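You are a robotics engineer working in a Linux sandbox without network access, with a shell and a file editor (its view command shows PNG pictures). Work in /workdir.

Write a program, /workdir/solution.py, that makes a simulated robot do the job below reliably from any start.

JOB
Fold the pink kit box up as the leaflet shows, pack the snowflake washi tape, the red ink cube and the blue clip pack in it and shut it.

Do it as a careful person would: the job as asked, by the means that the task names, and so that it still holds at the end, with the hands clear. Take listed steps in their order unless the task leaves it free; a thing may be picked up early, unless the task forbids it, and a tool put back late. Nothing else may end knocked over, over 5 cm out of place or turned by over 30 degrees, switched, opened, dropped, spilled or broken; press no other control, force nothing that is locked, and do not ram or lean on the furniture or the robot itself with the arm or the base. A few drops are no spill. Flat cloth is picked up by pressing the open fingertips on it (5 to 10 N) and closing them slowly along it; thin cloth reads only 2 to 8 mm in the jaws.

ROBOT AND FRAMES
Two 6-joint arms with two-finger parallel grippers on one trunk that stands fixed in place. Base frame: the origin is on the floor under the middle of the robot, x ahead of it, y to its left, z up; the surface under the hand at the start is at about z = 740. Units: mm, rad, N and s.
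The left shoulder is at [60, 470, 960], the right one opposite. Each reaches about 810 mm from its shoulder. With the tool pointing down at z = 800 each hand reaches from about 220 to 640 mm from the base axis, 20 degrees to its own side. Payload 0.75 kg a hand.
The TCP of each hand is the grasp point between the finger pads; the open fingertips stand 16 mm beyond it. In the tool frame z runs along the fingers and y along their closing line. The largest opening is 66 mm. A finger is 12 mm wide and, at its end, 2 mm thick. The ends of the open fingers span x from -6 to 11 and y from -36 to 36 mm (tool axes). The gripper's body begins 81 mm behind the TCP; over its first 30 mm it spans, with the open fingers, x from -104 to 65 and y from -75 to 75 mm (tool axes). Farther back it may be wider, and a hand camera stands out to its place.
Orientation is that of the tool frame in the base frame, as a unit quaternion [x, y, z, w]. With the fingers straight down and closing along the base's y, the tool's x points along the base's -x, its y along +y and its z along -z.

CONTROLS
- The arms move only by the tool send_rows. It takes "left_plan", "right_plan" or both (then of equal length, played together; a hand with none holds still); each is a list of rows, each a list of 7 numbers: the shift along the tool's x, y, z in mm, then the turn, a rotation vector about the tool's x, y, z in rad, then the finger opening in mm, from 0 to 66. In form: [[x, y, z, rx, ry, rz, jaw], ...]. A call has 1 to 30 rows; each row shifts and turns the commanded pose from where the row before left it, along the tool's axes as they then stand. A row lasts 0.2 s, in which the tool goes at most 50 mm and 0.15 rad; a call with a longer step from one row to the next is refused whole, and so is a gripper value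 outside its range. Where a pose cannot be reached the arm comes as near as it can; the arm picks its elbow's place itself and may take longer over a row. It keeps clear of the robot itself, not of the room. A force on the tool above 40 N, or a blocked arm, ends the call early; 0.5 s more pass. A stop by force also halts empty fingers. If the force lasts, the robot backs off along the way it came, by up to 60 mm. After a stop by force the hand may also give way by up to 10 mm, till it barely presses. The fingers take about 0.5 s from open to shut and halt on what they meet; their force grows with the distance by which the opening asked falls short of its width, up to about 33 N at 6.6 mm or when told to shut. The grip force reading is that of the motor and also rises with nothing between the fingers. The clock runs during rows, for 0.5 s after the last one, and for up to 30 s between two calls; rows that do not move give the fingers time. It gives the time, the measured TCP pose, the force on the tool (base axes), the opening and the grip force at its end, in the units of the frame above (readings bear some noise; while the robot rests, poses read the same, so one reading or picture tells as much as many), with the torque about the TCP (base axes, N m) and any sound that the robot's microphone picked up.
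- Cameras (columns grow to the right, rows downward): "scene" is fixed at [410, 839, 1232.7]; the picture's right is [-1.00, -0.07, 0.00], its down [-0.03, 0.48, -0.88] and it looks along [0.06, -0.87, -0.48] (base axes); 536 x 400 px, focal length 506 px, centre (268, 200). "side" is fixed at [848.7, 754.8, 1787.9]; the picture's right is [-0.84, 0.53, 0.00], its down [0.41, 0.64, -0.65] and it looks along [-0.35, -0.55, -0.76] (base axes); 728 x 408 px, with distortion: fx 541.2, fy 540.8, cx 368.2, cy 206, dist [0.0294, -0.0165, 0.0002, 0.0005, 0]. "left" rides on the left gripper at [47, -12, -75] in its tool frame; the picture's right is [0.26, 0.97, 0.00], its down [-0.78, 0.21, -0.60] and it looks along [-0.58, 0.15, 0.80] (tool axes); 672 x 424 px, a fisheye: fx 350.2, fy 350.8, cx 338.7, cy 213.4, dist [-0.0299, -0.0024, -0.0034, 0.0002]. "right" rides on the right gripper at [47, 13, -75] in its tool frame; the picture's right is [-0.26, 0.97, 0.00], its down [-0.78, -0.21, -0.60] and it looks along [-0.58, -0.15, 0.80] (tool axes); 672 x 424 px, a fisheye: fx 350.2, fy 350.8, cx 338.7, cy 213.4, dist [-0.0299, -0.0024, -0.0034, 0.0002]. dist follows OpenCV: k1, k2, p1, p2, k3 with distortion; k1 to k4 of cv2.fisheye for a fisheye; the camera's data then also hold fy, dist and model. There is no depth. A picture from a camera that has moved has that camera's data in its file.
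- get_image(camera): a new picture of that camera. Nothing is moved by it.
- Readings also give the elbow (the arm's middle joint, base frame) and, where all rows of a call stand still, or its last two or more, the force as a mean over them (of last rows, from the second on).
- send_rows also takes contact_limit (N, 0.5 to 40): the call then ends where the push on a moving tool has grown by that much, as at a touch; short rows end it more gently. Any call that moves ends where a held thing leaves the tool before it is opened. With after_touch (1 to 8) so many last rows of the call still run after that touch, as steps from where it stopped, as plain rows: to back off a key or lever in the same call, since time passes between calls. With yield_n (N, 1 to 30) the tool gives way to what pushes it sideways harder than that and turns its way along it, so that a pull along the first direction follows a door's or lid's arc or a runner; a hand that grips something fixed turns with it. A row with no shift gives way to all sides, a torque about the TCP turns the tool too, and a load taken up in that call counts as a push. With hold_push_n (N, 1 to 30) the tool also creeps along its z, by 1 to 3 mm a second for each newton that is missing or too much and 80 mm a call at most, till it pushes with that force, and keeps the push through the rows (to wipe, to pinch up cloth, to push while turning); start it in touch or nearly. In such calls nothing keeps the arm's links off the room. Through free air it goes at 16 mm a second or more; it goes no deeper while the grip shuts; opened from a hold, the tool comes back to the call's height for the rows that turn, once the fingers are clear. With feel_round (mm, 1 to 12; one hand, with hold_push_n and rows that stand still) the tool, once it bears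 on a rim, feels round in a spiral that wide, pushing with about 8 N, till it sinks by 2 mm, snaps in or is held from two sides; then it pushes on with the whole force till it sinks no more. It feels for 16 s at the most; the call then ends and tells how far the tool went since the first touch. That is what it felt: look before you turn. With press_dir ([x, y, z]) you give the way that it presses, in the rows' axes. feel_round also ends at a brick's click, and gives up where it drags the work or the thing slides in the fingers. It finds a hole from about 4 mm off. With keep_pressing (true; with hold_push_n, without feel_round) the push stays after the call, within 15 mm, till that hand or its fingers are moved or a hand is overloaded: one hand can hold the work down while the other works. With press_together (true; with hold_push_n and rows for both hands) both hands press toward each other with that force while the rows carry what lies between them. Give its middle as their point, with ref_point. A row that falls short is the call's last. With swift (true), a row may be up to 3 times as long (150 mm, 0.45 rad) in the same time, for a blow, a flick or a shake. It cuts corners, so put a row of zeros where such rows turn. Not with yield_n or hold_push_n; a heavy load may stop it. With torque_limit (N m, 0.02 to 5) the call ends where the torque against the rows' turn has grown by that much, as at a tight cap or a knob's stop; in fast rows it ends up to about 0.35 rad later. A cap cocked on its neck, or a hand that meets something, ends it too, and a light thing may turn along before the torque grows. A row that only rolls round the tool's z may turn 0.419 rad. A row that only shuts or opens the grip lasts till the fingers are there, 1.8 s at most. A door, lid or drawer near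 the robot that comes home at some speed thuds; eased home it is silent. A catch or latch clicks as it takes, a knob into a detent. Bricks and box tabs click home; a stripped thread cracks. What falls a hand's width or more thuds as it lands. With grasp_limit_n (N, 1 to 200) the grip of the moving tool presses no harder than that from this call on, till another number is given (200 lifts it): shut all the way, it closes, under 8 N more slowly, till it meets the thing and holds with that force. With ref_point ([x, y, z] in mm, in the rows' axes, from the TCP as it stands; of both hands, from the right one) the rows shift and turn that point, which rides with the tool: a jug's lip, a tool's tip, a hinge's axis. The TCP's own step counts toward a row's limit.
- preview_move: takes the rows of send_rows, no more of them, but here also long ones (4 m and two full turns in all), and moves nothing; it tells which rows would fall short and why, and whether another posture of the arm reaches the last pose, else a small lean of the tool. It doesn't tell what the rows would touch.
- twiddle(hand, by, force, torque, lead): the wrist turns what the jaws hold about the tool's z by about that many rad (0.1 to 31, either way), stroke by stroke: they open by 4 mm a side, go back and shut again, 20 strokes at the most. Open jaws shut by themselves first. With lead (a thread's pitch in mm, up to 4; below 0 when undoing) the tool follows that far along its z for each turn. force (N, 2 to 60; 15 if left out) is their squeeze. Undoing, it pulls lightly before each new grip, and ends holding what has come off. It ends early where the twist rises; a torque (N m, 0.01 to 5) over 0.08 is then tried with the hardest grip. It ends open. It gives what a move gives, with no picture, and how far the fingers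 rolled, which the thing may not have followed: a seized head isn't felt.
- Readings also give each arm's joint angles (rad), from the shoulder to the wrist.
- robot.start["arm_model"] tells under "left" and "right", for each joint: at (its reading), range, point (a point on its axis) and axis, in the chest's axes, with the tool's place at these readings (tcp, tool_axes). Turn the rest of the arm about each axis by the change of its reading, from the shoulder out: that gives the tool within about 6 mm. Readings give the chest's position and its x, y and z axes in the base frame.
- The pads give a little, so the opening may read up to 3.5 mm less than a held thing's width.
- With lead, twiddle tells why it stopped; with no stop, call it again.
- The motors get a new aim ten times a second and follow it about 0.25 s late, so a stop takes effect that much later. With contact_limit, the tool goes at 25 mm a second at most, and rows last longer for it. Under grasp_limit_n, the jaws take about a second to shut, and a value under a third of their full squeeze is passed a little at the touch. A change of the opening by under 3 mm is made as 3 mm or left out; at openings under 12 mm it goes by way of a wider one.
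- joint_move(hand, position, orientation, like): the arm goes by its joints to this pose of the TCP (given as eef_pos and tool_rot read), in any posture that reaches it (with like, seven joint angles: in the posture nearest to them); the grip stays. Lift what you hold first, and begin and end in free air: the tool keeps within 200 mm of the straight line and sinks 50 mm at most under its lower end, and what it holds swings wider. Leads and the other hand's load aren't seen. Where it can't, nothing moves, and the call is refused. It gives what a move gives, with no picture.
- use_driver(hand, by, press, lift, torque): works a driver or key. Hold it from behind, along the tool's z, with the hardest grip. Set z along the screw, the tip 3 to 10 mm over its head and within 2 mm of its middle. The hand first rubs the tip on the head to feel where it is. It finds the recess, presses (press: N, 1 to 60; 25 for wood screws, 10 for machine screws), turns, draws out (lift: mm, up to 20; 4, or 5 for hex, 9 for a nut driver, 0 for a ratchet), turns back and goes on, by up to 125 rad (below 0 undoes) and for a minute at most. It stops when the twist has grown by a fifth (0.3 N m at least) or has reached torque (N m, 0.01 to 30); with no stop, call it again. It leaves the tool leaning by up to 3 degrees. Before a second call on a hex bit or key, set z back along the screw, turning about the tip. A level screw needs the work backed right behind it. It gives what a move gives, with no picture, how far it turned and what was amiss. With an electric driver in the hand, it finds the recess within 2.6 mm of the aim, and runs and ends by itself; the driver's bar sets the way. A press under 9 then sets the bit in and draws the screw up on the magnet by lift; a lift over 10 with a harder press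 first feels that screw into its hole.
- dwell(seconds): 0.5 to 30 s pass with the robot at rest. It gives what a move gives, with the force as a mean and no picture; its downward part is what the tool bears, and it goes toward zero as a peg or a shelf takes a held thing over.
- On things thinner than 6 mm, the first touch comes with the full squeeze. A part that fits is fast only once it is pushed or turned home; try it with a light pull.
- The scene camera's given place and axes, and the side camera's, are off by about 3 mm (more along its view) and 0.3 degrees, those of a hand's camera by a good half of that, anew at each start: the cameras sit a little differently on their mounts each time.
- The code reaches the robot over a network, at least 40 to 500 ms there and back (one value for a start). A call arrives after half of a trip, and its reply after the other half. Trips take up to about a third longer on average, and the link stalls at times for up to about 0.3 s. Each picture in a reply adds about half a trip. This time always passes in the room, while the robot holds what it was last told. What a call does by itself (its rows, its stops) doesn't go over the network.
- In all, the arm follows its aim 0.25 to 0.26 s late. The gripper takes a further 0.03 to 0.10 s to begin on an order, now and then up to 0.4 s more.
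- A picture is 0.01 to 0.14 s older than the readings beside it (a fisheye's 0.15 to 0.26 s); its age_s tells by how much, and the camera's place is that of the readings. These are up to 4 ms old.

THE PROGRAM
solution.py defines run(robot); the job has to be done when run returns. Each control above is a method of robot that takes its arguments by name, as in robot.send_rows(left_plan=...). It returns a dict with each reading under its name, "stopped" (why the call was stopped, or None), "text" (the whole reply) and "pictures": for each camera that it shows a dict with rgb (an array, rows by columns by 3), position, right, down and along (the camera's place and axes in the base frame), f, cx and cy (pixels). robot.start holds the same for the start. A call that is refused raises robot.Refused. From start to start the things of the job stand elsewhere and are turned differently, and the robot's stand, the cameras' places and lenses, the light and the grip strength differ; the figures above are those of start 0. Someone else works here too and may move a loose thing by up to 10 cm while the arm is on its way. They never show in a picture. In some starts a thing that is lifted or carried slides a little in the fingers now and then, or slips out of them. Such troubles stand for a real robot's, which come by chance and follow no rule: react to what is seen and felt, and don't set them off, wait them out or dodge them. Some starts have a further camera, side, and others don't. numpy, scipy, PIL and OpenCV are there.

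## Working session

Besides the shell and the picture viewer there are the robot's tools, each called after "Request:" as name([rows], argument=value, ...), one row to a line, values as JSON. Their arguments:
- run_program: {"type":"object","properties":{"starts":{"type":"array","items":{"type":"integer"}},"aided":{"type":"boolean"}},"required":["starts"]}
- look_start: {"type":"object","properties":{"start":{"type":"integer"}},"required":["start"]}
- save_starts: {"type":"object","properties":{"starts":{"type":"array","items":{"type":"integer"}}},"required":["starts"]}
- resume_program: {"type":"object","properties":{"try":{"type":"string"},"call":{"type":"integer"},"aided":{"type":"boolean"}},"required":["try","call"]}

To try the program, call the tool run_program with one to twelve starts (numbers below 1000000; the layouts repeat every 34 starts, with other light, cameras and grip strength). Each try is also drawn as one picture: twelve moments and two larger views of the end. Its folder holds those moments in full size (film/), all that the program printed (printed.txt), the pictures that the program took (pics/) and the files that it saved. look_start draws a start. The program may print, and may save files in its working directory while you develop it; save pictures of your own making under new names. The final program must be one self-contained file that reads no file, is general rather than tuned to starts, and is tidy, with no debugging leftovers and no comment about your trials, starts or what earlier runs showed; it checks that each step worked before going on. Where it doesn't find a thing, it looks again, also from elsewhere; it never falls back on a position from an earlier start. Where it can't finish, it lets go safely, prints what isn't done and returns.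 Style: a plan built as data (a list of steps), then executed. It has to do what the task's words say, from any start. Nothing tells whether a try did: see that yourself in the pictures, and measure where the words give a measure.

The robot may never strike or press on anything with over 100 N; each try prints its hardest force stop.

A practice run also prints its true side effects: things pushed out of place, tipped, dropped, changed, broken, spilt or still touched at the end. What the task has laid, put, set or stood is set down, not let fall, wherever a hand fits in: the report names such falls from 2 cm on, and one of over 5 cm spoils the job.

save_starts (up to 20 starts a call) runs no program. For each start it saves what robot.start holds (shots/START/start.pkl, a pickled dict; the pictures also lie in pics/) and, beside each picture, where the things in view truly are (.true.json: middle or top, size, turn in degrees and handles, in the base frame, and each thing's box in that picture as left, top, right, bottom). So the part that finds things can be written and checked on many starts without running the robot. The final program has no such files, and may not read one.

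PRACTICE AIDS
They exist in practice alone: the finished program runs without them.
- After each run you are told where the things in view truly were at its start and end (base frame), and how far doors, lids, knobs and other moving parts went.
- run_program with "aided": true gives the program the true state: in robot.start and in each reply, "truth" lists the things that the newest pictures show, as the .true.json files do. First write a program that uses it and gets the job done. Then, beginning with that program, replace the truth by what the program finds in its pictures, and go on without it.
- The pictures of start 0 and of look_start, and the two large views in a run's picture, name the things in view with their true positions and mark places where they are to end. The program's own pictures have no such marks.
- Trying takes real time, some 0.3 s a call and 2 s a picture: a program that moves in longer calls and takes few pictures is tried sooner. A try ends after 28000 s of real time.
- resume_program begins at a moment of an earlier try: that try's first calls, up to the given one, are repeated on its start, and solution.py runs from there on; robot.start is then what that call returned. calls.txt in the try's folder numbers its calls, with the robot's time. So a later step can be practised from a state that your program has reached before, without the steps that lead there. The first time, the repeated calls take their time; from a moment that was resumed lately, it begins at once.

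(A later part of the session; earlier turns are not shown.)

```bash
cd /workdir && cat src/c_see.py
```

```text
# ---------------------------------------------------------------- Pictures

class View:
    """One picture with its camera, whose place and axes can be corrected."""

    def __init__(self, camera, picture):
        self.camera, self.data = camera, picture
        self.rgb = np.asarray(picture["rgb"], np.uint8)
        axes = np.column_stack([picture[k] for k in ("right", "down", "along")])
        self.given = np.array(picture["position"], float), Rotation.from_matrix(axes).as_matrix()
        self.eye, self.axes = self.given
        self.focal = np.array([picture["f"], picture.get("fy", picture["f"])], float)
        self.centre = np.array([picture["cx"], picture["cy"]], float)
        self.smooth = cv2.GaussianBlur(self.rgb.astype(np.float32), (0, 0), 0.7)
        r, g, b = self.smooth.transpose(2, 0, 1)
        self.pink = r + 0.7 * b - 1.7 * g
        self.bright = np.maximum(r, g)
        hue = self.pink / (r + 25)
        neutral = np.median(np.r_[hue[(hue < 0.1) & (g > 110)], 0.0])
        self.hue = hue - np.clip(neutral + 0.1, 0.06, 0.17)
        dark = (self.bright < 75) & (self.hue < 0.12) | (self.bright < 45)
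        dark = cv2.morphologyEx(dark.astype(np.uint8), cv2.MORPH_OPEN, np.ones((7, 7), np.uint8))
        self.hidden = cv2.dilate(dark, np.ones((7, 7), np.uint8)).astype(np.float32)
        self.card = ((self.hue > 0) & (g > 0.4 * r) & (r > 0.9 * b)).astype(np.float32)

    def project(self, points):
        c = (np.asarray(points, float) - self.eye) @ self.axes
        k = self.data.get("dist")
        if self.data.get("model") == "fisheye":
            r = np.hypot(c[..., 0], c[..., 1]) + 1e-9
            a = np.arctan2(r, c[..., 2])
            bent = a * np.polyval([*k[::-1], 1], np.minimum(a * a, 1.7))
            return c[..., :2] * (bent / r)[..., None] * self.focal + self.centre
        xy = c[..., :2] / np.maximum(c[..., 2:], 1.0)
        if k is not None:
            x, y = np.clip(xy[..., 0], -1, 1), np.clip(xy[..., 1], -1, 1)
            r2 = x * x + y * y
            xy = xy * np.polyval([k[4], k[1], k[0], 1], r2)[..., None] + np.stack(
                [2 * k[2] * x * y + k[3] * (r2 + 2 * x * x), k[2] * (r2 + 2 * y * y) + 2 * k[3] * x * y], -1)
        return xy * self.focal + self.centre

    def sample(self, layer, pixels, outside=0.0):
        pixels = np.clip(pixels, -1e4, 1e4).astype(np.float32)
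        return cv2.remap(layer, pixels[..., 0], pixels[..., 1], cv2.INTER_LINEAR, borderValue=outside)

    def cross_lines(self, points, along, across, span):
        """Lines of pixels across edges, and how far each edge moves on its line as its point moves."""
        uv = self.project(points)
        tangent = unit(self.project(points + along) - uv)
        normal = np.c_[tangent[:, 1], -tangent[:, 0]]
        normal *= np.sign((normal * (self.project(points + across) - uv)).sum(1))[:, None]
        gradient = np.stack([((self.project(points + 0.1 * e) - uv) * normal).sum(1) * 10 for e in np.eye(3)], 1)
        return uv[:, None] + normal[:, None] * np.arange(-span - 2, span + 3)[:, None], gradient

    def card_edges(self, frames, span):
        """Finds the card's edges near where they are expected: the outline points' numbers and places, the
        misses in pixels, their gradients, and how many points were in plain view."""
        index, points, along, across = visible_edges(frames, self.eye)
        if not len(index):
            return index, points, np.zeros(0), points, 0
        lines, gradient = self.cross_lines(points, along, across, span)
        pink, clear = self.sample(self.pink, lines), self.sample(self.hidden, lines, 1.0) == 0
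        usable = clear[:, 2:-2] & (self.sample(self.hue, lines)[:, :-4] > 0)
        miss, strength = steepest_drop(pink, usable / (np.maximum(pink[:, 1:-3], 0) + 25))
        found = strength > 0.17
        return index[found], points[found], miss[found], gradient[found], int(clear[:, span + 2].sum())

    def silhouette(self, frames):
        mask = np.zeros(self.card.shape, np.uint8)
        for i, (R, t) in enumerate(frames.values()):
            outline = self.project(EDGE_POINT[EDGE_PANEL == i] @ R.T + t)
            cv2.fillPoly(mask, [np.clip(outline, -4000, 4000).round().astype(np.int32)], 1)
        return mask

    def agreement(self, frames):
        """Pink pixels that the box would cover, less the others that it would cover."""
        return float((self.silhouette(frames) * (1 - self.hidden) * (2 * self.card - 1)).sum())


def steepest_drop(profiles, weight):
    """Where each profile drops most, preferring its middle: pixels from the middle, and the weighted drop."""
    drop = profiles[:, :-2] - profiles[:, 2:]
    span = drop.shape[1] // 2 - 1
    steps = np.arange(-span, span + 1)
    score = drop[:, 1:-1] * weight * np.exp(-0.5 * (steps / span) ** 2)
    rows, best = np.arange(len(score)), score.argmax(1)
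    a, b, c = (drop[rows, best + i] for i in range(3))
    return steps[best] + np.clip(0.5 * (a - c) / np.minimum(a - 2 * b + c, -1e-6), -1, 1), score[rows, best]


def table_grid(step):
    x, y = np.meshgrid(np.arange(60, 860, step), np.arange(-560, 760, step), indexing="ij")
    return np.stack([x, y, np.full(x.shape, TABLE + CARD)], -1)


def search_box(views, angles, near):
    """The place on the whole table where the box, folded to these angles, best covers the pink in the views."""
    step, half = 4, 75
    grid = table_grid(step)
    maps = []
    for view in views:
        pixels = view.project(grid)
        seen = (1 - view.sample(view.hidden, pixels, 1.0)) * (2 * view.sample(view.card, pixels) - 1)
        maps.append(np.pad(seen, half))
    best = (-np.inf, None)
    for yaw in np.radians(np.arange(-180, 180, 5)):
        frames, score = panel_frames((*near, yaw), angles), 0
        for view, seen in zip(views, maps):
            shadow = np.zeros((2 * half + 1,) * 2, np.float32)
            for name, (R, t) in frames.items():
                rays = np.insert(np.array(PANELS[name][3], float), 2, 0, 1) @ R.T + t - view.eye
                cast = view.eye + rays * ((TABLE + CARD - view.eye[2]) / np.minimum(rays[:, 2:], -20))
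                cv2.fillPoly(shadow, [((cast[:, :2] - near) / step + half).round()[:, ::-1].astype(np.int32)], 1)
            score = score + cv2.matchTemplate(seen, shadow, cv2.TM_CCORR)
        i, j = np.unravel_index(score.argmax(), score.shape)
        best = max(best, (score[i, j] * step ** 2, (*grid[i, j, :2], yaw)))
    return best


# ---------------------------------------------------------------- What is known of the box and the arms

OFFSETS = {"left": slice(0, 6), "right": slice(12, 18)}
MOUNT = {"left": slice(6, 12), "right": slice(18, 24)}
PLACE, FOLDS, JITTER = slice(24, 27), slice(27, 41), slice(41, 47)
ARM_DOUBT = np.r_[np.radians([2.5, 1, 1, 4, 1.5, 4]), [2.0] * 3, np.radians([0.2] * 3)]
FINGER_EDGES = [((0.5, 16.0), (8.0, 16.0), (0, 1)), ((-1.1, 14.5), (-4.5, -4.0), (-1, 0))]


class Belief:
    """A Kalman filter over the joints' offsets, the hand cameras' mounts, the box's place and its folds."""

    def __init__(self, mounts):
        self.mounts = mounts
        self.x = np.zeros(FOLDS.stop)
        self.P = np.diag(np.r_[ARM_DOUBT, ARM_DOUBT, 10, 10, 0.1, [0.3] * len(HINGES)] ** 2)

    @property
    def place(self):
        return self.x[PLACE].copy()

    @property
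    def angles(self):
        return dict(zip(HINGES, self.x[FOLDS]))

    def frames(self, x=None):
        x = self.x if x is None else x
        return panel_frames(x[PLACE], dict(zip(HINGES, x[FOLDS])))

    def reset(self, i, value, doubt):
        self.x[i] = value
        self.P[i, :] = self.P[:, i] = 0
        self.P[i, i] = doubt ** 2

    def expect_place(self, place, doubt):
        for i, (value, sd) in enumerate(zip(place, (doubt, doubt, doubt / 120))):
            self.reset(PLACE.start + i, value, sd)

    def expect_fold(self, name, angle, doubt):
        self.reset(FOLDS.start + HINGES.index(name), angle, doubt)

    def aim(self, view, x=None):
        """Corrects the view's camera, and gives its shift and turn for each element of the state."""
        x = np.r_[self.x, np.zeros(6)] if x is None else x
        twist = np.zeros((6, len(x)))
        twist[:, JITTER] = np.eye(6)
        eye, axes = view.given
        if view.camera in HANDS:
            hand = view.camera
            shift, held = self.mounts[hand]
            R = axes @ held.T
            q = inverse(hand, eye - R @ shift, R) + x[OFFSETS[hand]]
            p, R = forward(hand, q)
            eye, axes = p + R @ (shift + x[MOUNT[hand]][:3]), R @ turn(x[MOUNT[hand]][3:]) @ held
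            twist[:, OFFSETS[hand]] = jacobian(hand, q, eye)
            twist[:, MOUNT[hand]] = np.kron(np.eye(2), R)
        view.eye, view.axes = eye + x[JITTER][:3], turn(x[JITTER][3:]) @ axes
        return twist

    def measure_mount(self, view, opening):
        """Corrects a hand camera's mount by where its picture shows the fingers."""
        hand = view.camera
        ends = [(np.array([a[0], s * opening / 2, a[1]]), np.array([b[0], s * opening / 2, b[1]]), [n[0], 0, n[1]])
                for a, b, n in FINGER_EDGES for s in (-1, 1)]
        points = np.concatenate([np.linspace(a, b, 8) for a, b, _ in ends]) - TIPS
        along = np.repeat([unit(b - a) for a, b, _ in ends], 8, 0)
        across = np.repeat([n for _, _, n in ends], 8, 0)
        shift, view.axes = self.mounts[hand]
        prior, error = np.eye(3) / 4, np.zeros(3)
        for span in (22, 14, 8, 4, 4):
            view.eye = shift + error
            lines, gradient = view.cross_lines(points, along, across, span)
            bright = view.sample(view.bright, lines)
            miss, strength = steepest_drop(-bright, bright[:, :-4] < 100)
            weight = (strength > 12) / (1 + (4 * miss / span) ** 2) / 8
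            information = gradient.T @ (gradient * weight[:, None]) + prior
            error += np.linalg.solve(information, -gradient.T @ (weight * miss) - prior @ error)
        seen = ((strength > 12) & (abs(miss) < 1.5)).reshape(4, 8).mean(1).min() > 0.6
        if seen:
            for i in range(3):
                self.reset(MOUNT[hand].start + i, error[i], 0.5)
        return seen

    def fit(self, view, start, spans):
        """Fits the state to the card's edges in a view: the state, its information, and how many of the
        points in plain view lie on an edge, of how many."""
        jitter = (0.8, 0.15) if view.camera in HANDS else (4.0, 0.35)
        prior = np.zeros((JITTER.stop,) * 2)
        prior[:FOLDS.stop, :FOLDS.stop] = np.linalg.inv(self.P)
        prior[JITTER, JITTER] = np.diag(np.repeat([jitter[0], np.radians(jitter[1])], 3) ** -2.0)
        mean, x = np.r_[self.x, np.zeros(6)], np.r_[start, np.zeros(6)]
        for span in spans:
            twist, frames = self.aim(view, x), self.frames(x)
            index, points, miss, gradient, clear = view.card_edges(frames, span)
            J = -np.c_[gradient, np.cross(points - view.eye, gradient)] @ twist
            J[:, PLACE] = np.c_[gradient[:, :2], np.cross(points - frames["base"][1], gradient)[:, 2]]
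            for k, name in enumerate(HINGES):
                (R, t), (_, hinge, outward, _) = frames[name], PANELS[name]
                motion = np.cross(R @ [outward[1], -outward[0], 0], points - R @ [*hinge, 0] - t)
                J[:, FOLDS.start + k] = np.radians((motion * gradient).sum(1)) * MOVED_BY[EDGE_PANEL[index], k]
            scale, change = max(0.8, span / 4), np.zeros(len(x))
            for _ in range(4):
                weight = 0.15 / (scale ** 2 + (miss - J @ change) ** 2)
                information = prior + J.T @ (J * weight[:, None])
                change = np.linalg.solve(information, J.T @ (weight * miss) + prior @ (mean - x))
            x = x + change
        return x, information, int((abs(miss) < 1.5).sum()), clear

    def update(self, view, guesses=({},)):
        """Takes in a view, starting from the best of some guesses at folds; tells whether the box fitted."""
        if view.camera in HANDS:
            drift = np.arange(len(self.x))[OFFSETS[view.camera]]
            self.P[drift, drift] += np.radians([0.06, 0.04, 0.04, 0.1, 0.1, 0.1]) ** 2
        before, fits = (self.x.copy(), self.P.copy()), []
        for guess in guesses:
            self.x, self.P = before[0].copy(), before[1].copy()
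            for name, angle in guess.items():
                self.expect_fold(name, angle, 12.0)
            x, information, good, clear = self.fit(view, self.x, (48, 40, 32, 24, 18, 12, 8, 5, 4, 3))
            self.aim(view, x)
            fits.append((view.agreement(self.frames(x)) + 60 * (2 * good - clear), x, information, good, clear))
        _, x, information, good, clear = max(fits, key=lambda fit: fit[0])
        self.quality = good, clear
        if good < max(25, 0.6 * clear):
            self.x, self.P = before
            self.aim(view)
            return False
        self.x, self.P = x[:FOLDS.stop], np.linalg.inv(information)[:FOLDS.stop, :FOLDS.stop]
        self.aim(view, x)
        return True
```

```bash
cd /workdir && cat src/d_move.py src/e_room.py
```

```text
# ---------------------------------------------------------------- Moving the arms

ROW_TIME = 0.2
STIFFNESS = np.array([75.0, 270, 260, 52, 120, 24])
# How far each joint rests behind its command: by its load, by friction, by friction that grows with the load, and else.
LAG = np.array([[0, 48, 36, 50, 50, 0], [4.5, 2.5, 3, 2, 2.5, 4.5], [0, 22, 17, 15, 15, 0], [0] * 6]).T / 1000
LAG_DOUBT = np.array([[0, 15, 20, 60, 60, 0], [2, 2, 2, 1.5, 1.5, 2], [0, 8, 8, 0, 0, 0], [2] * 6]).T / 1000


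class Trouble(Exception):
    """A step did not go as planned."""


@dataclass
class Way:
    """A pose of the point between the fingertips, the opening asked, and a push that the hand makes at a point."""
    p: np.ndarray
    R: np.ndarray
    jaw: float = WIDE
    push: np.ndarray = field(default_factory=lambda: np.zeros(3))
    lever: np.ndarray = field(default_factory=lambda: np.zeros(3))

    def moved(self, shift, **changes):
        return replace(self, **{"p": self.p + shift, "push": np.zeros(3), **changes})

    def toward(self, other, share):
        mix = lambda a, b: a + (b - a) * share
        return Way(mix(self.p, other.p), self.R @ turn(rotvec(self.R.T @ other.R) * share), mix(self.jaw, other.jaw),
                   mix(self.push, other.push), mix(self.lever, other.lever))


def strain(hand, ways):
    """How far a run of poses goes beyond the joints' comfortable ranges (below 0 if it stays within them)."""
    q = np.array([inverse(hand, way.p, way.R) for way in ways])
    jumps = abs(np.diff(q, axis=0)).max(initial=0) - 2.5
    return max((JOINT_LOW - q).max(), (q - JOINT_HIGH).max(), jumps)


def swing(hand, start, end, ease):
    """Ways one row apart along a straight line of the joints, if asked easing off at its end."""
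    a, b = inverse(hand, start.p, start.R), inverse(hand, end.p, end.R)
    poses = [forward(hand, q) for q in np.linspace(a, b, 13)]
    n = int(np.ceil(12 * max(max(np.linalg.norm(p1 - p0) / 40, np.linalg.norm(rotvec(R0.T @ R1)) / 0.135)
                             for (p0, R0), (p1, R1) in zip(poses, poses[1:])) - 0.01))
    shares = np.r_[np.arange(1, n), n - 0.4, n - 0.1, n] / n if ease and n else np.arange(1, n + 1) / n
    return [Way(*forward(hand, a + (b - a) * share), end.jaw) for share in shares] or [end] * ease


class Arm:
    """Turns poses into rows, allowing for the joints' offsets, sag, friction and give."""

    def __init__(self, hand, belief, reply):
        self.hand, self.belief = hand, belief
        self.lag = LAG.copy()
        self.lag_doubt = np.array([np.diag(d ** 2) for d in LAG_DOUBT])
        self.sense = np.zeros(6)
        self.read(reply)
        self.aim = Way(*self.pose)
        self.lose_command(keep_aim=False)

    def read(self, reply):
        self.q = np.delete(reply[f"{self.hand}_joint angles"], 2)
        self.force = np.array(reply[f"{self.hand}_wrist_force"])
        self.opening = reply[f"{self.hand}_opening"]

    def lose_command(self, keep_aim):
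        """After a stop the command is where the tool then was; unless it leans on something it has sagged since."""
        sag = 0.5 * (self.aim.push[2] > -10)
        if not keep_aim:
            self.q_aim, self.aim = self.q.copy(), Way(*self.pose, float(np.clip(self.opening, 0, WIDE)))
        self.assume_command(self.q + sag * self.lag[:, 0] * self.lag_terms()[:, 0])
        self.in_doubt = True

    def assume_command(self, q):
        p, R = forward(self.hand, q)
        self.command, self.q_command, self.in_doubt = (p - R @ TIPS, R), q, False

    @property
    def offsets(self):
        return self.belief.x[OFFSETS[self.hand]]

    @property
    def pose(self):
        return forward(self.hand, self.q + self.offsets)

    def lag_terms(self):
        p, R = forward(self.hand, self.q_aim)
        load = jacobian(self.hand, self.q_aim, p - 166 * R[:, 2])[2] / 1000
        return np.c_[load, self.sense, self.sense * abs(load), np.ones(6)]

    def give(self, way, q):
        return jacobian(self.hand, q, way.p + way.lever)[:3].T @ way.push / 1000 / STIFFNESS

    def rows_to(self, way):
        q = inverse(self.hand, way.p, way.R)
        give = self.give(way, q)
        change = q - self.offsets - self.q_aim + 0.3 * (give - self.give(self.aim, q))
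        self.sense = np.clip(self.sense + change / 0.002, -1, 1)
        self.aim, self.q_aim = way, q - self.offsets
        self.q_command = self.q_aim + (self.lag * self.lag_terms()).sum(1) + give
        p, R = forward(self.hand, self.q_command)
        (p0, R0), self.command = self.command, (p - R @ TIPS, R)
        shift, spin = self.command[0] - p0, rotvec(R0.T @ R)
        n = int(max(np.linalg.norm(shift) / 48, np.linalg.norm(spin) / 0.147)) + 1
        jaw = float(np.clip(way.jaw, 0, WIDE))
        return [[*((R0 @ turn(spin * i / n)).T @ shift / n).tolist(), *(spin / n).tolist(), jaw] for i in range(n)]

    def landing(self, way):
        """Ways that bring the hand onto a surface with every joint moving the way that it will have to push."""
        q = inverse(self.hand, way.p, way.R)
        give = self.give(way, q)
        back = give * 4 / np.linalg.norm(jacobian(self.hand, q, way.p)[:3] @ give)
        return [Way(*forward(self.hand, q - back * k), way.jaw) for k in (1, 0.5, 0)] + [way]

    def line(self, ways, speed):
        """Ways one row apart along straight lines through the given ones."""
        steps, last = [], self.aim
        for way in ways:
            n = 1 + int(max(np.linalg.norm(way.p - last.p) / (speed * ROW_TIME),
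                            np.linalg.norm(rotvec(last.R.T @ way.R)) / min(0.13, speed * ROW_TIME / 110),
                            np.linalg.norm(way.push - last.push) / 4.5, abs(way.jaw - last.jaw) / 23))
            steps += [last.toward(way, (i + 1) / n) for i in range(n)]
            last = way
        return steps

    def learn(self):
        """Learns from how far the joints have come to rest off their command in free air."""
        expected = self.q + (self.lag * self.lag_terms()).sum(1)
        if self.in_doubt or abs(self.q_command - expected).max() > 0.04:
            print('   re-anchor', (self.q_command - expected) * 1000)
            return self.assume_command(expected)
        for j, terms in enumerate(self.lag_terms()):
            if abs(self.sense[j]) > 0.9:
                P, miss = self.lag_doubt[j] + np.diag([0, 0, 0, 0.001 ** 2]), self.q_command[j] - expected[j]
                gain = P @ terms / (terms @ P @ terms + 0.002 ** 2 + (miss / 4) ** 2)
                self.lag[j] += gain * miss
                self.lag_doubt[j] = P - np.outer(gain, terms @ P)


class Body:
    """The robot: both arms, and what their cameras have shown."""

    def __init__(self, robot):
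        self.robot, start = robot, robot.start
        mounts = {}
        for hand in HANDS:
            eye, axes = View(hand, start["pictures"][hand]).given
            R = Rotation.from_quat(start[f"{hand}_tool_rot"]).as_matrix()
            mounts[hand] = R.T @ (eye - start[f"{hand}_eef_pos"]) - TIPS, R.T @ axes
        self.belief = Belief(mounts)
        self.arms = {hand: Arm(hand, self.belief, start) for hand in HANDS}
        self.fixed_cameras = [camera for camera in start["pictures"] if camera not in HANDS]
        self.mount_known = {hand: self.belief.measure_mount(View(hand, start["pictures"][hand]), arm.opening)
                            for hand, arm in self.arms.items()}
        self.heard = ""

    def take(self, reply):
        self.heard += reply["text"]
        for arm in self.arms.values():
            arm.read(reply)

    def play(self, steps, free=False, **options):
        """Sends one or both hands through ways that are one row apart; a hand with none keeps its aim."""
        count, rows = max(map(len, steps.values())), []
        ways = {hand: (steps.get(hand, []) + [steps.get(hand, [arm.aim])[-1]] * count)[:count] for hand, arm in self.arms.items()}
        for i in range(count):
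            parts = {hand: arm.rows_to(ways[hand][i]) for hand, arm in self.arms.items()}
            for k in range(max(map(len, parts.values()))):
                rows.append((i, {hand: part[k] if k < len(part) else [0.0] * 6 + part[-1][6:] for hand, part in parts.items()}))
        for first in range(0, len(rows), 30):
            call = rows[first:first + 30]
            reply = self.robot.send_rows(**{f"{hand}_plan": [row[hand] for _, row in call] for hand in HANDS}, **options)
            self.take(reply)
            if reply["stopped"]:
                slip = re.search(r"row (\d+).*held thing left", reply["stopped"])
                for arm in self.arms.values():
                    arm.lose_command(keep_aim=bool(slip))
                if not slip:
                    raise Trouble(f"the move was stopped: {reply['stopped']}")
                done = call[min(int(slip[1]), len(call)) - 1][0]
                return self.play({hand: rest[min(done + 1, count - 1):] for hand, rest in ways.items()}, **options)
        for hand in steps if free else ():
            self.arms[hand].learn()

    def move(self, hand, *ways, speed=120, **options):
        self.play({hand: self.arms[hand].line(ways, speed)}, **options)

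    def jump(self, hand, way):
        """Goes by the robot's own joint move, which also makes the commanded pose known."""
        arm = self.arms[hand]
        q = inverse(hand, way.p, way.R) - arm.offsets
        p, R = forward(hand, q)
        self.take(self.robot.joint_move(hand=hand, position=(p - R @ TIPS).tolist(), like=np.insert(q, 2, 0).tolist(),
                                        orientation=Rotation.from_matrix(R).as_quat().tolist()))
        arm.assume_command(q)
        arm.q_aim, arm.aim, arm.sense = q, replace(way, jaw=arm.aim.jaw), np.zeros(6)

    def wait(self, seconds):
        self.take(self.robot.dwell(seconds=seconds))

    def picture(self, camera):
        view = View(camera, self.robot.get_image(camera=camera)["pictures"][camera])
        if camera in HANDS and not self.mount_known[camera] and self.arms[camera].opening > 55:
            self.mount_known[camera] = self.belief.measure_mount(view, self.arms[camera].opening)
        self.belief.aim(view)
        return view

    def look(self, camera, guesses=({},)):
        return self.belief.update(self.picture(camera), guesses)
# ---------------------------------------------------------------- Keeping clear

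DOWN = tool_axes(-UP, np.array([0.0, 1.0, 0.0]))
PARKED = {"left": Way(np.array([300.0, 400.0, 990.0]), DOWN), "right": Way(np.array([300.0, -400.0, 990.0]), DOWN)}
OTHER = {"left": "right", "right": "left"}
STAND_EDGE, STAND_TOP, TABLE_EDGE, FAR_EDGE, BOARD_LINE = 188.0, 838.0, 240.0, 570.0, -180.0

# The gripper's rail, wrist and camera brackets: from and to along x, half their width, from and to behind the tips.
HAND_BLOCKS = np.array([(-30, 18, 75, 97, 121), (-40, 32, 36, 97, 250), (-108, -30, 22, 91, 156), (20, 55, 22, 80, 105)])
BLOCK_POINTS = np.array([(x, y, -d) for low, high, half, near, far in HAND_BLOCKS
                         for x in np.linspace(low, high, 3) for y in np.linspace(-half, half, 2 + half // 15)
                         for d in np.linspace(near, far, 2 + (far - near) // 40)])
FINGER_POINTS = np.array([(x, y, -d) for d in (0, 15, 30, 48, 75) for y in (0, min(27, 1.5 + 0.51 * d))
                          for x in (max(-33, -5 - 0.54 * d), min(24, 5 + 0.37 * d))])


def hand_points(way):
    finger = FINGER_POINTS + [0, way.jaw / 2, 0]
    return np.vstack([BLOCK_POINTS, finger, finger * [1, -1, 1]]) @ way.R.T + way.p


def hand_distance(way, points):
    """How near the gripper comes to some points; below 0 if one lies inside it."""
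    x, y, z = ((points - way.p) @ way.R).T
    depth, y = -z, abs(y)
    back = y - way.jaw / 2
    parts = [[z, -back, 0.89 * (back - 1.5 - 0.51 * depth), back - 27, depth - 100,
              0.94 * (x - 5 - 0.37 * depth), 0.88 * (-x - 5 - 0.54 * depth), x - 24, -x - 33]]
    parts += [[low - x, x - high, y - half, near - depth, depth - far] for low, high, half, near, far in HAND_BLOCKS]
    return min(np.max(part, 0).min(initial=99) for part in parts)


def face_points(outline):
    """Points spread over a panel's face."""
    a = np.array(outline, float)
    grid = np.stack(np.meshgrid(*(np.arange(low + 6, high, 12) for low, high in zip(a.min(0), a.max(0)))), -1).reshape(-1, 2)
    inside = [cv2.pointPolygonTest(a.astype(np.float32), tuple(p), False) > 0 for p in grid]
    return np.insert(grid[inside], 2, 0, 1)


CARD_POINTS = {name: np.vstack([EDGE_POINT[EDGE_PANEL == i], face_points(PANELS[name][3])]) for i, name in enumerate(PANELS)}


def card_points(frames, but=()):
    """Points of the card, leaving out some panels and all that hangs on them."""
    return np.concatenate([CARD_POINTS[name] @ R.T + t for name, (R, t) in frames.items() if not set(but) & set(lineage(name))])


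def raised_card(frames, but=()):
    points = card_points(frames, but)
    return points[points[:, 2] > TABLE + 12]


def room(hand, ways, card, others=()):
    """The least room, in mm to spare, that a hand has along some poses: to the joints' limits, the table, the
    robot's stand, points of card and the other hand in some poses."""
    spare = min(30.0, -100 * strain(hand, ways))
    theirs = np.concatenate([hand_points(way) for way in others] or [np.zeros((0, 3))])
    for way in ways if spare > 0 else ():
        points = hand_points(way)
        x, z = points[:, 0], points[:, 2]
        spare = min(spare, z[:len(BLOCK_POINTS)].min() - TABLE - 12, np.maximum(x - STAND_EDGE, z - STAND_TOP).min() - 4,
                    (FAR_EDGE + 0.45 * (z - TABLE) - x).min(), 2 * hand_distance(way, card) - 6, hand_distance(way, theirs) - 12)
    return spare - 100 * (strain(hand, ways) > 0)


def passage(hand, steps, card, others):
    """The least room on a route; away from its ends, and between its steps too, the card gets a wider berth."""
    out = lambda way: min(np.linalg.norm(way.p - end.p) for end in (steps[0], steps[-1]))
    spare = room(hand, [step for step in steps if out(step) > 15] or steps[-1:], card, others)
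    for a, b in zip(steps, steps[1:]):
        if spare > -20 and hand_distance(a, card) < 60:
            between = [a.toward(b, share) for share in (0.25, 0.5, 0.75, 1)]
            spare = min([spare] + [hand_distance(way, card) - min(11, out(way) / 6 - 3) for way in between])
    return spare


def climb(hand, way, height):
    """Ways that bring a hand to a height: first straight up, then by the shoulder, which is never out of reach."""
    up = way.moved(UP * max(0.0, TABLE + min(height, 110) - way.p[2]))
    q = inverse(hand, up.p, up.R)
    q[1] -= max(0.0, TABLE + height - up.p[2]) / np.linalg.norm((up.p - SHOULDER[hand])[:2])
    return [up, Way(*forward(hand, q), way.jaw)]


def leaning(azimuth, lean, roll):
    """The tool pointing down, leant toward a side and turned about itself; all in degrees."""
    return turn(np.radians(lean) * np.array([-sin(azimuth), cos(azimuth), 0])) @ rz(np.radians(roll)) @ DOWN


def attitudes(leans, step=30):
    return [(lean, leaning(azimuth, lean, roll)) for lean in leans for azimuth in range(0, 360 if lean else 1, step)
            for roll in range(0, 360, step)]


def touching(point, R, push):
    """Shut fingertips that press on a level surface."""
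    return Way(point + UP * (5 * abs(R[2, 0]) + 1.5 * abs(R[2, 1])), R, 0.0, np.asarray(push, float))
```

```bash
cd /workdir && sed -n 1,270p src/f_skills.py
```

```text
# ---------------------------------------------------------------- Ways about a crease

@dataclass
class Crease:
    """Places and hand poses about a crease. Angles count from the flat panel, as the fold's do; with back, the
    panel stays put and the rest of the box turns about it."""
    name: str
    back: bool = False
    flip: int = 1
    pitch: float = 76.0
    gap: float = 40.0
    tilt: float = 0.0

    def placed(self, frames):
        parent, hinge, outward, _ = PANELS[self.name]
        R, t = frames[parent]
        self.out, self.up = R @ [*outward, 0] * (-1 if self.back else 1), R[:, 2]
        self.origin, axis = t + R @ [*hinge, 0], np.cross(self.out, self.up)
        self.axis = axis if axis[2] > 0 else -axis
        return self

    def ray(self, angle):
        return self.out * cos(angle) + self.up * sin(angle)

    def point(self, radius, angle, outside=CARD / 2):
        return self.origin + radius * self.ray(angle) + outside * self.ray(angle - 90)

    def finger(self, point, push=np.zeros(3), pitch=None, gap=None):
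        """The open hand astride the crease, with its outer fingertip at a point and its fingers at a pitch."""
        pitch, gap = self.pitch if pitch is None else pitch, self.gap if gap is None else gap
        lever = gap / 2 * self.ray(pitch - 90)
        R = tool_axes(-self.ray(pitch), self.flip * self.ray(pitch - 90)) @ ry(np.radians(self.tilt))
        return Way(point - lever + 5 * abs(sin(self.tilt)) * self.ray(pitch), R, gap, push, lever)

    def beside(self, length):
        return self.finger(self.point(length + 8, 0), -2 * UP)

    def against(self, length, force):
        return [self.finger(self.point(length, 0), -2 * UP - share * force * self.out) for share in (0.2, 1)]

    def lifting(self, length, force, last):
        """The fingertip pushes on the edge of a flat panel and takes it up by friction."""
        arcs = np.cumsum(np.minimum(np.arange(1, 99), 5.0))
        angles = np.degrees(arcs / length)
        return [self.finger(self.point(length, a), 120 / length * self.ray(a + 90) - force * self.ray(a))
                for a in angles[angles < last]]

    def sweeping(self, length, force, first, last):
        """The finger carries the edge of a raised panel up on its pad, then pushes the panel over with its tip."""
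        ways, start = [], min(13.0, length * sin(first))
        low, high = np.degrees(np.arcsin(np.array([start, 33]) / length))
        angles = np.r_[np.arange(low, high, np.degrees(1.8 / length)), np.arange(high, last - 1, np.degrees(3.5 / length + 0.03)), last]
        for a in angles[angles > first - 2]:
            point = self.point(length, a) - np.interp(a, (25, 55), (start, 13)) * self.ray(max(a, self.pitch))
            push = np.interp(a, (0, 90), (50, 150)) / length * self.ray(a + 90) - np.interp(a, (35, 60), (force, 0)) * self.ray(a)
            ways.append(self.finger(point, push))
        return ways

    def pinching(self, radius, angle, height, jaw=0.0):
        """The fingers come down along a rising crease and hold its panel by the faces."""
        R = tool_axes(-self.axis * cos(self.tilt) - self.ray(angle) * sin(self.tilt), self.flip * self.ray(angle + 90))
        return Way(self.point(radius, angle, 0) + height * self.axis, R, jaw)

    def inner_wall(self, wall, top, over, radius, outside=0.0):
        """A point of the inner wall, for folds of the front wall, of its top, and of top and inner wall together."""
        return (self.point(47.1, wall, 0) + 6.7 * self.ray(wall + top) + radius * self.ray(wall + over)
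                + outside * self.ray(wall + over - 90))

    def creasing(self, wall, over, jaw=0.0):
        """The fingers hold the inner wall and the wall top by their faces."""
        return replace(self.finger(self.inner_wall(wall, over, over, -4.7), pitch=wall + over, gap=0), jaw=jaw)

    def rolling(self, wall, over):
        """The inner fingertip takes the inner wall up and over the front wall, which the outer fingertip backs."""
        folds = [*np.linspace((wall - 8, over - 8), (90, 90), 18), *np.linspace((90, 93), (90, 153), 21)]
        ways = []
        for wall, over in folds:
            point = self.inner_wall(wall, min(over, 90), over, np.interp(over, (115, 150), (35, 39)), CARD / 2)
            pitch = np.interp(over, (90, 115, 153), (50, 62, 94))
            gap = 56 if over <= 90 else (CARD / 2 - (point - self.origin) @ self.out) / sin(pitch)
            push = -np.interp(over, (55, 90, 125, 150), (0, 9, 9, 3)) * self.up
            ways.append(self.finger(point + gap * self.ray(pitch - 90), push, pitch, gap))
        return [replace(way, lever=np.zeros(3)) for way in ways]

    def clicking(self, pitch, jaw=0.0):
        """The fingers squeeze the front wall and the inner wall together low down."""
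        return replace(self.finger(self.point(9.5, 90, -3.4), -2 * self.up, pitch, 0), jaw=jaw)

    def on_lid(self, wall, lid, radius, outside=CARD / 2):
        return self.point(46.9, wall, 0) + radius * self.ray(wall + lid) + outside * self.ray(wall + lid - 90)

    def shutting(self, wall, lid, radius=48.0, pitch=48.0):
        """The upper fingertip pushes the lid over, and the lower one comes to back the wall."""
        point, gap = self.on_lid(wall, lid, radius), 56.0
        pitch = max(pitch, np.degrees(np.arcsin((CARD / 2 - (point - self.origin) @ self.out) / gap)) if lid > 44 else 0)
        way = self.finger(point + gap * self.ray(pitch - 90), 110 / radius * self.ray(wall + lid + 90), pitch, gap)
        return replace(way, lever=-way.lever)

    def swinging(self, wall, lid, last):
        """From behind the leaning lid till the back wall stands and the lid is folded to an angle."""
        first = [np.interp(wall + lid, (52, 75), values) for values in ((118, 42), (12, 30))]
        keys = np.array([(wall - 9, lid, *first), (80, max(lid, 10) + 6, 42, 33), (91, 44, 42, 36), (91, last, 48, 48)])
        return [self.shutting(*key) for a, b in zip(keys, keys[1:]) for key in np.linspace(a, b, 7)[:-1]] + [self.shutting(*keys[-1])]

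    def from_front(self, point, push=np.zeros(3), pitch=22.0):
        """Shut fingers that reach in from the box's front, with their lower edges level."""
        R = tool_axes(self.ray(-pitch), np.cross(self.up, self.out))
        return Way(point, R, 0.0, push)

    def on_flap(self, lid, flap, radius):
        over = 90 + lid + flap
        return self.from_front(self.on_lid(90, lid, 122.8, 0) + radius * self.ray(over) + 3 * self.ray(over - 90), 3 * self.ray(over + 90))


LOCKED = {"front wall": 89.5, "wall top": 80, "inner wall": 99.5, "left side": 89, "right side": 89,
          "left front ear": 90, "right front ear": 90}

# Where to press on a flat panel to tow the blank, and how little the blank then swings round (a radius of gyration).
TOW_SPOTS = {"base": (0, 0, 600), "inner wall": (0, -142, 280), "lid": (0, 175, 400),
             "left front ear": (-100, -90, 135), "right front ear": (100, -90, 135),
             "left lid wing": (-92, 188, 150), "right lid wing": (92, 188, 150)}


def towed(place, spot, shifts):
    """The blank's places along the way when it is towed at a spot by each of some shifts."""
    point, arm = complex(*spot[:2]), complex(spot[0], spot[1] - 40)
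    start, yaw = complex(*place[:2]) + point * np.exp(1j * place[2]), np.full(len(shifts), place[2])
    places = []
    for share in np.linspace(0.1, 1, 10):
        yaw = yaw + (np.conj(arm * np.exp(1j * yaw)) * shifts / 10).imag / (abs(arm) ** 2 + spot[2] ** 2)
        centre = start + share * shifts - point * np.exp(1j * yaw)
        places.append(np.c_[centre.real, centre.imag, yaw])
    return np.array(places)


# ---------------------------------------------------------------- Skills

class Worker(Body):
    """What the hands can do with the box."""

    def at(self, x, y, z):
        return np.array([*self.belief.place[:2], TABLE]) + self.along(x, y, z)

    def along(self, x, y, z):
        return rz(self.belief.place[2]) @ [x, y, z]

    def card(self, but=()):
        return raised_card(self.belief.frames(), but)

    def swept(self, *folds):
        """Points of raised card in each of some states of folding."""
        return np.concatenate([raised_card(panel_frames(self.belief.place, {**self.belief.angles, **fold})) for fold in folds])

    def go(self, hand, way):
        """Takes a hand through free air, by a detour if the straight way has no room."""
        arm, card, others = self.arms[hand], self.card(), [self.arms[OTHER[hand]].aim]
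        start, parked = arm.aim, replace(PARKED[hand], jaw=way.jaw)
        routes = [[way]] + [climb(hand, start, z) + by + climb(hand, way, z)[::-1] + [way]
                            for by in ([], [parked]) for z in (90, 150, 230, 290)]
        best = (-np.inf, [])
        for route in routes:
            steps = [step for a, b in zip([start] + route, route) for step in swing(hand, a, b, b is way)]
            low = min(step.p[2] for step in steps) - min(start.p[2], way.p[2], TABLE + 45) + 5
            best = max(best, (min(passage(hand, [start] + steps, card, others), low, 3), steps), key=lambda pair: pair[0])
            if best[0] >= 3:
                break
        if best[0] < 0: print('   go: tight', best[0])
        self.play({hand: best[1]}, free=True)

    def touch_down(self, hand, way):
        steps = self.arms[hand].landing(way)
        self.go(hand, steps[0].moved(25 * UP))
        self.move(hand, steps[0], speed=60, free=True)
        self.move(hand, *steps[1:], speed=20)

    def rise(self, hand, height=60):
        way = self.arms[hand].aim
        self.move(hand, way.moved(0), way.moved(8 * UP), way.moved(height * UP - 3 * UP), way.moved(height * UP), free=True)

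    def together(self, hand, *ways, speed=120, **options):
        """Moves a hand while the other, which holds the card down, bears against most of its push."""
        steps, hold = self.arms[hand].line(ways, speed), self.arms[OTHER[hand]].aim
        bearing = [replace(hold, push=hold.push * UP - 0.65 * step.push * [1, 1, 0]) for step in steps]
        self.play({hand: steps, OTHER[hand]: bearing}, **options)

    def best_hold(self, hand, spots, force, card, others):
        """The place and attitude in which a hand can hold the card down with most room, and that room."""
        ways = [(touching(spot, R, -force * UP), lean) for spot in spots for lean, R in attitudes((0, 15, 30, 42))]
        return max(((room(hand, [way], card, others) - lean / 20, way) for way, lean in ways), key=lambda pair: pair[0])

    def tray_hold(self):
        """The right hand's fingers lie on top of the front wall, which leaves the lid all its room."""
        way = Crease("back wall").placed(self.belief.frames()).from_front(self.at(0, -59, 50.5), -14 * UP)
        lever = way.R @ [9.4, 0, -12]
        return replace(way, p=way.p - lever, lever=lever, jaw=20)

    def view_from(self, hand, target, attitude):
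        return Way(target + attitude @ [70.0, 0, -140], attitude)

    def calibrate(self, hand, target):
        """Looks at the box in three attitudes that differ, which shows the offsets of the arm's joints."""
        toward = np.degrees(np.arctan2(*(SHOULDER[hand] - target)[1::-1]))
        for side, lean, roll in ((0, 10, 0), (70, 25, 70), (-70, 25, -70)):
            ways = [self.view_from(hand, target, leaning(toward + side * k, lean + more, toward + 180 + roll * j))
                    for more in (0, 15) for k in (1, 0.5) for j in (1, 0.5)]
            ways = [way for way in ways if room(hand, [way], self.card(), [self.arms[OTHER[hand]].aim]) > 3]
            if ways:
                self.go(hand, ways[0])
                self.look(hand)

    def plan_drag(self, hand, start, end, force):
        """The room that a hand has to slide something, and its poses on the way."""
        card = self.card()
        paths = [(lean, [touching(p, R, -force * UP) for p in np.linspace(start, end, 4)])
                 for lean, R in attitudes((0, 15, 30, 42))]
        return max(((room(hand, path, card) - lean / 4, path) for lean, path in paths), key=lambda pair: pair[0])

    def drag(self, hand, path):
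        """Presses shut fingertips on something flat and slides it along the table."""
        first, way = path[0], unit(path[-1].p - path[0].p)
        pull, last = first.push + 0.5 * np.linalg.norm(first.push) * way, replace(path[-1], p=path[-1].p + 6 * way)
        self.go(OTHER[hand], PARKED[OTHER[hand]])
        self.touch_down(hand, first)
        self.move(hand, replace(first, push=pull), replace(last, push=pull), last, speed=60)
        self.rise(hand)

    def survey(self, hand, target, guesses=({},)):
        """Looks at a part of the box with a hand's camera, from the roomiest side."""
        card, others, now = self.card(), [self.arms[OTHER[hand]].aim], self.arms[hand].aim
        ways = [(self.view_from(hand, target, R), lean) for lean, R in attitudes((0, 20, 40), 45)]
        score = lambda way, lean: min(room(hand, [way], card, others), 12) - lean / 10 - np.linalg.norm(rotvec(now.R.T @ way.R))
        self.go(hand, max(ways, key=lambda pair: score(*pair))[0])
        return self.look(hand, guesses)

    def plan_tow(self, goal):
        """The hand and the path that bring the box nearest to a goal, and where it will then be."""
        place, frames, plans = self.belief.place, self.belief.frames(), []
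        points = cv2.convexHull(card_points(frames)[:, :2].astype(np.float32))[:, 0]
        outline = (points[:, 0] + 1j * points[:, 1] - complex(*place[:2])) * np.exp(-1j * place[2])
        far = max(FAR_EDGE, points[:, 0].max() + 8)
        grid = np.linspace(-1, 1, 41) * abs(np.linspace(-1, 1, 41)) * 260
        shifts = (grid[:, None] + 1j * grid).ravel()
        for name, spot in TOW_SPOTS.items():
            start = frames[name][0] @ [*spot[:2], CARD / 2] + frames[name][1]
            if frames[name][0][2, 2] < cos(6) or start[2] > TABLE + 9 or start[0] < TABLE_EDGE:
                continue
            places = towed(place, spot, shifts)
            swept = (places[..., 0] + 1j * places[..., 1])[1::4, :, None] + np.exp(1j * places[1::4, :, 2:]) * outline
            miss = np.hypot(np.linalg.norm(places[-1, :, :2] - goal[:2], axis=1), 500 * wrap(places[-1, :, 2] - goal[2]))
            beyond = np.max([swept.real - far, STAND_EDGE + 4 - swept.real, BOARD_LINE + 8 - swept.imag], 0).max((0, 2))
            ends = start + np.c_[shifts.real, shifts.imag, 0 * miss]
            for hand in HANDS:
                reach = np.maximum(*(np.linalg.norm((p - SHOULDER[hand])[..., :2], axis=-1) for p in (start, ends)))
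                cost = miss + 20 * np.maximum(beyond, 0) + 20 * np.maximum(reach - 660, 0) + reach / 50
                cost += 20 * np.maximum(TABLE_EDGE + 10 - ends[:, 0], 0)
                i = cost.argmin()
                plans.append((cost[i], hand, start, ends[i], places[-1, i]))
        for _, hand, start, end, place in sorted(plans, key=lambda plan: plan[0]):
            spare, path = self.plan_drag(hand, start, end, 12)
            if spare > -6:
                return hand, path, place
        raise Trouble("there is no room to slide the box")

    def bring_box(self, x, y, yaw):
        """Slides the box to a place."""
        goal = np.array([x, y, np.radians(yaw)])
        for _ in range(12):
            miss = self.belief.place - goal
            if np.hypot(*miss[:2]) < 14 and abs(wrap(miss[2])) < np.radians(5):
                return
```

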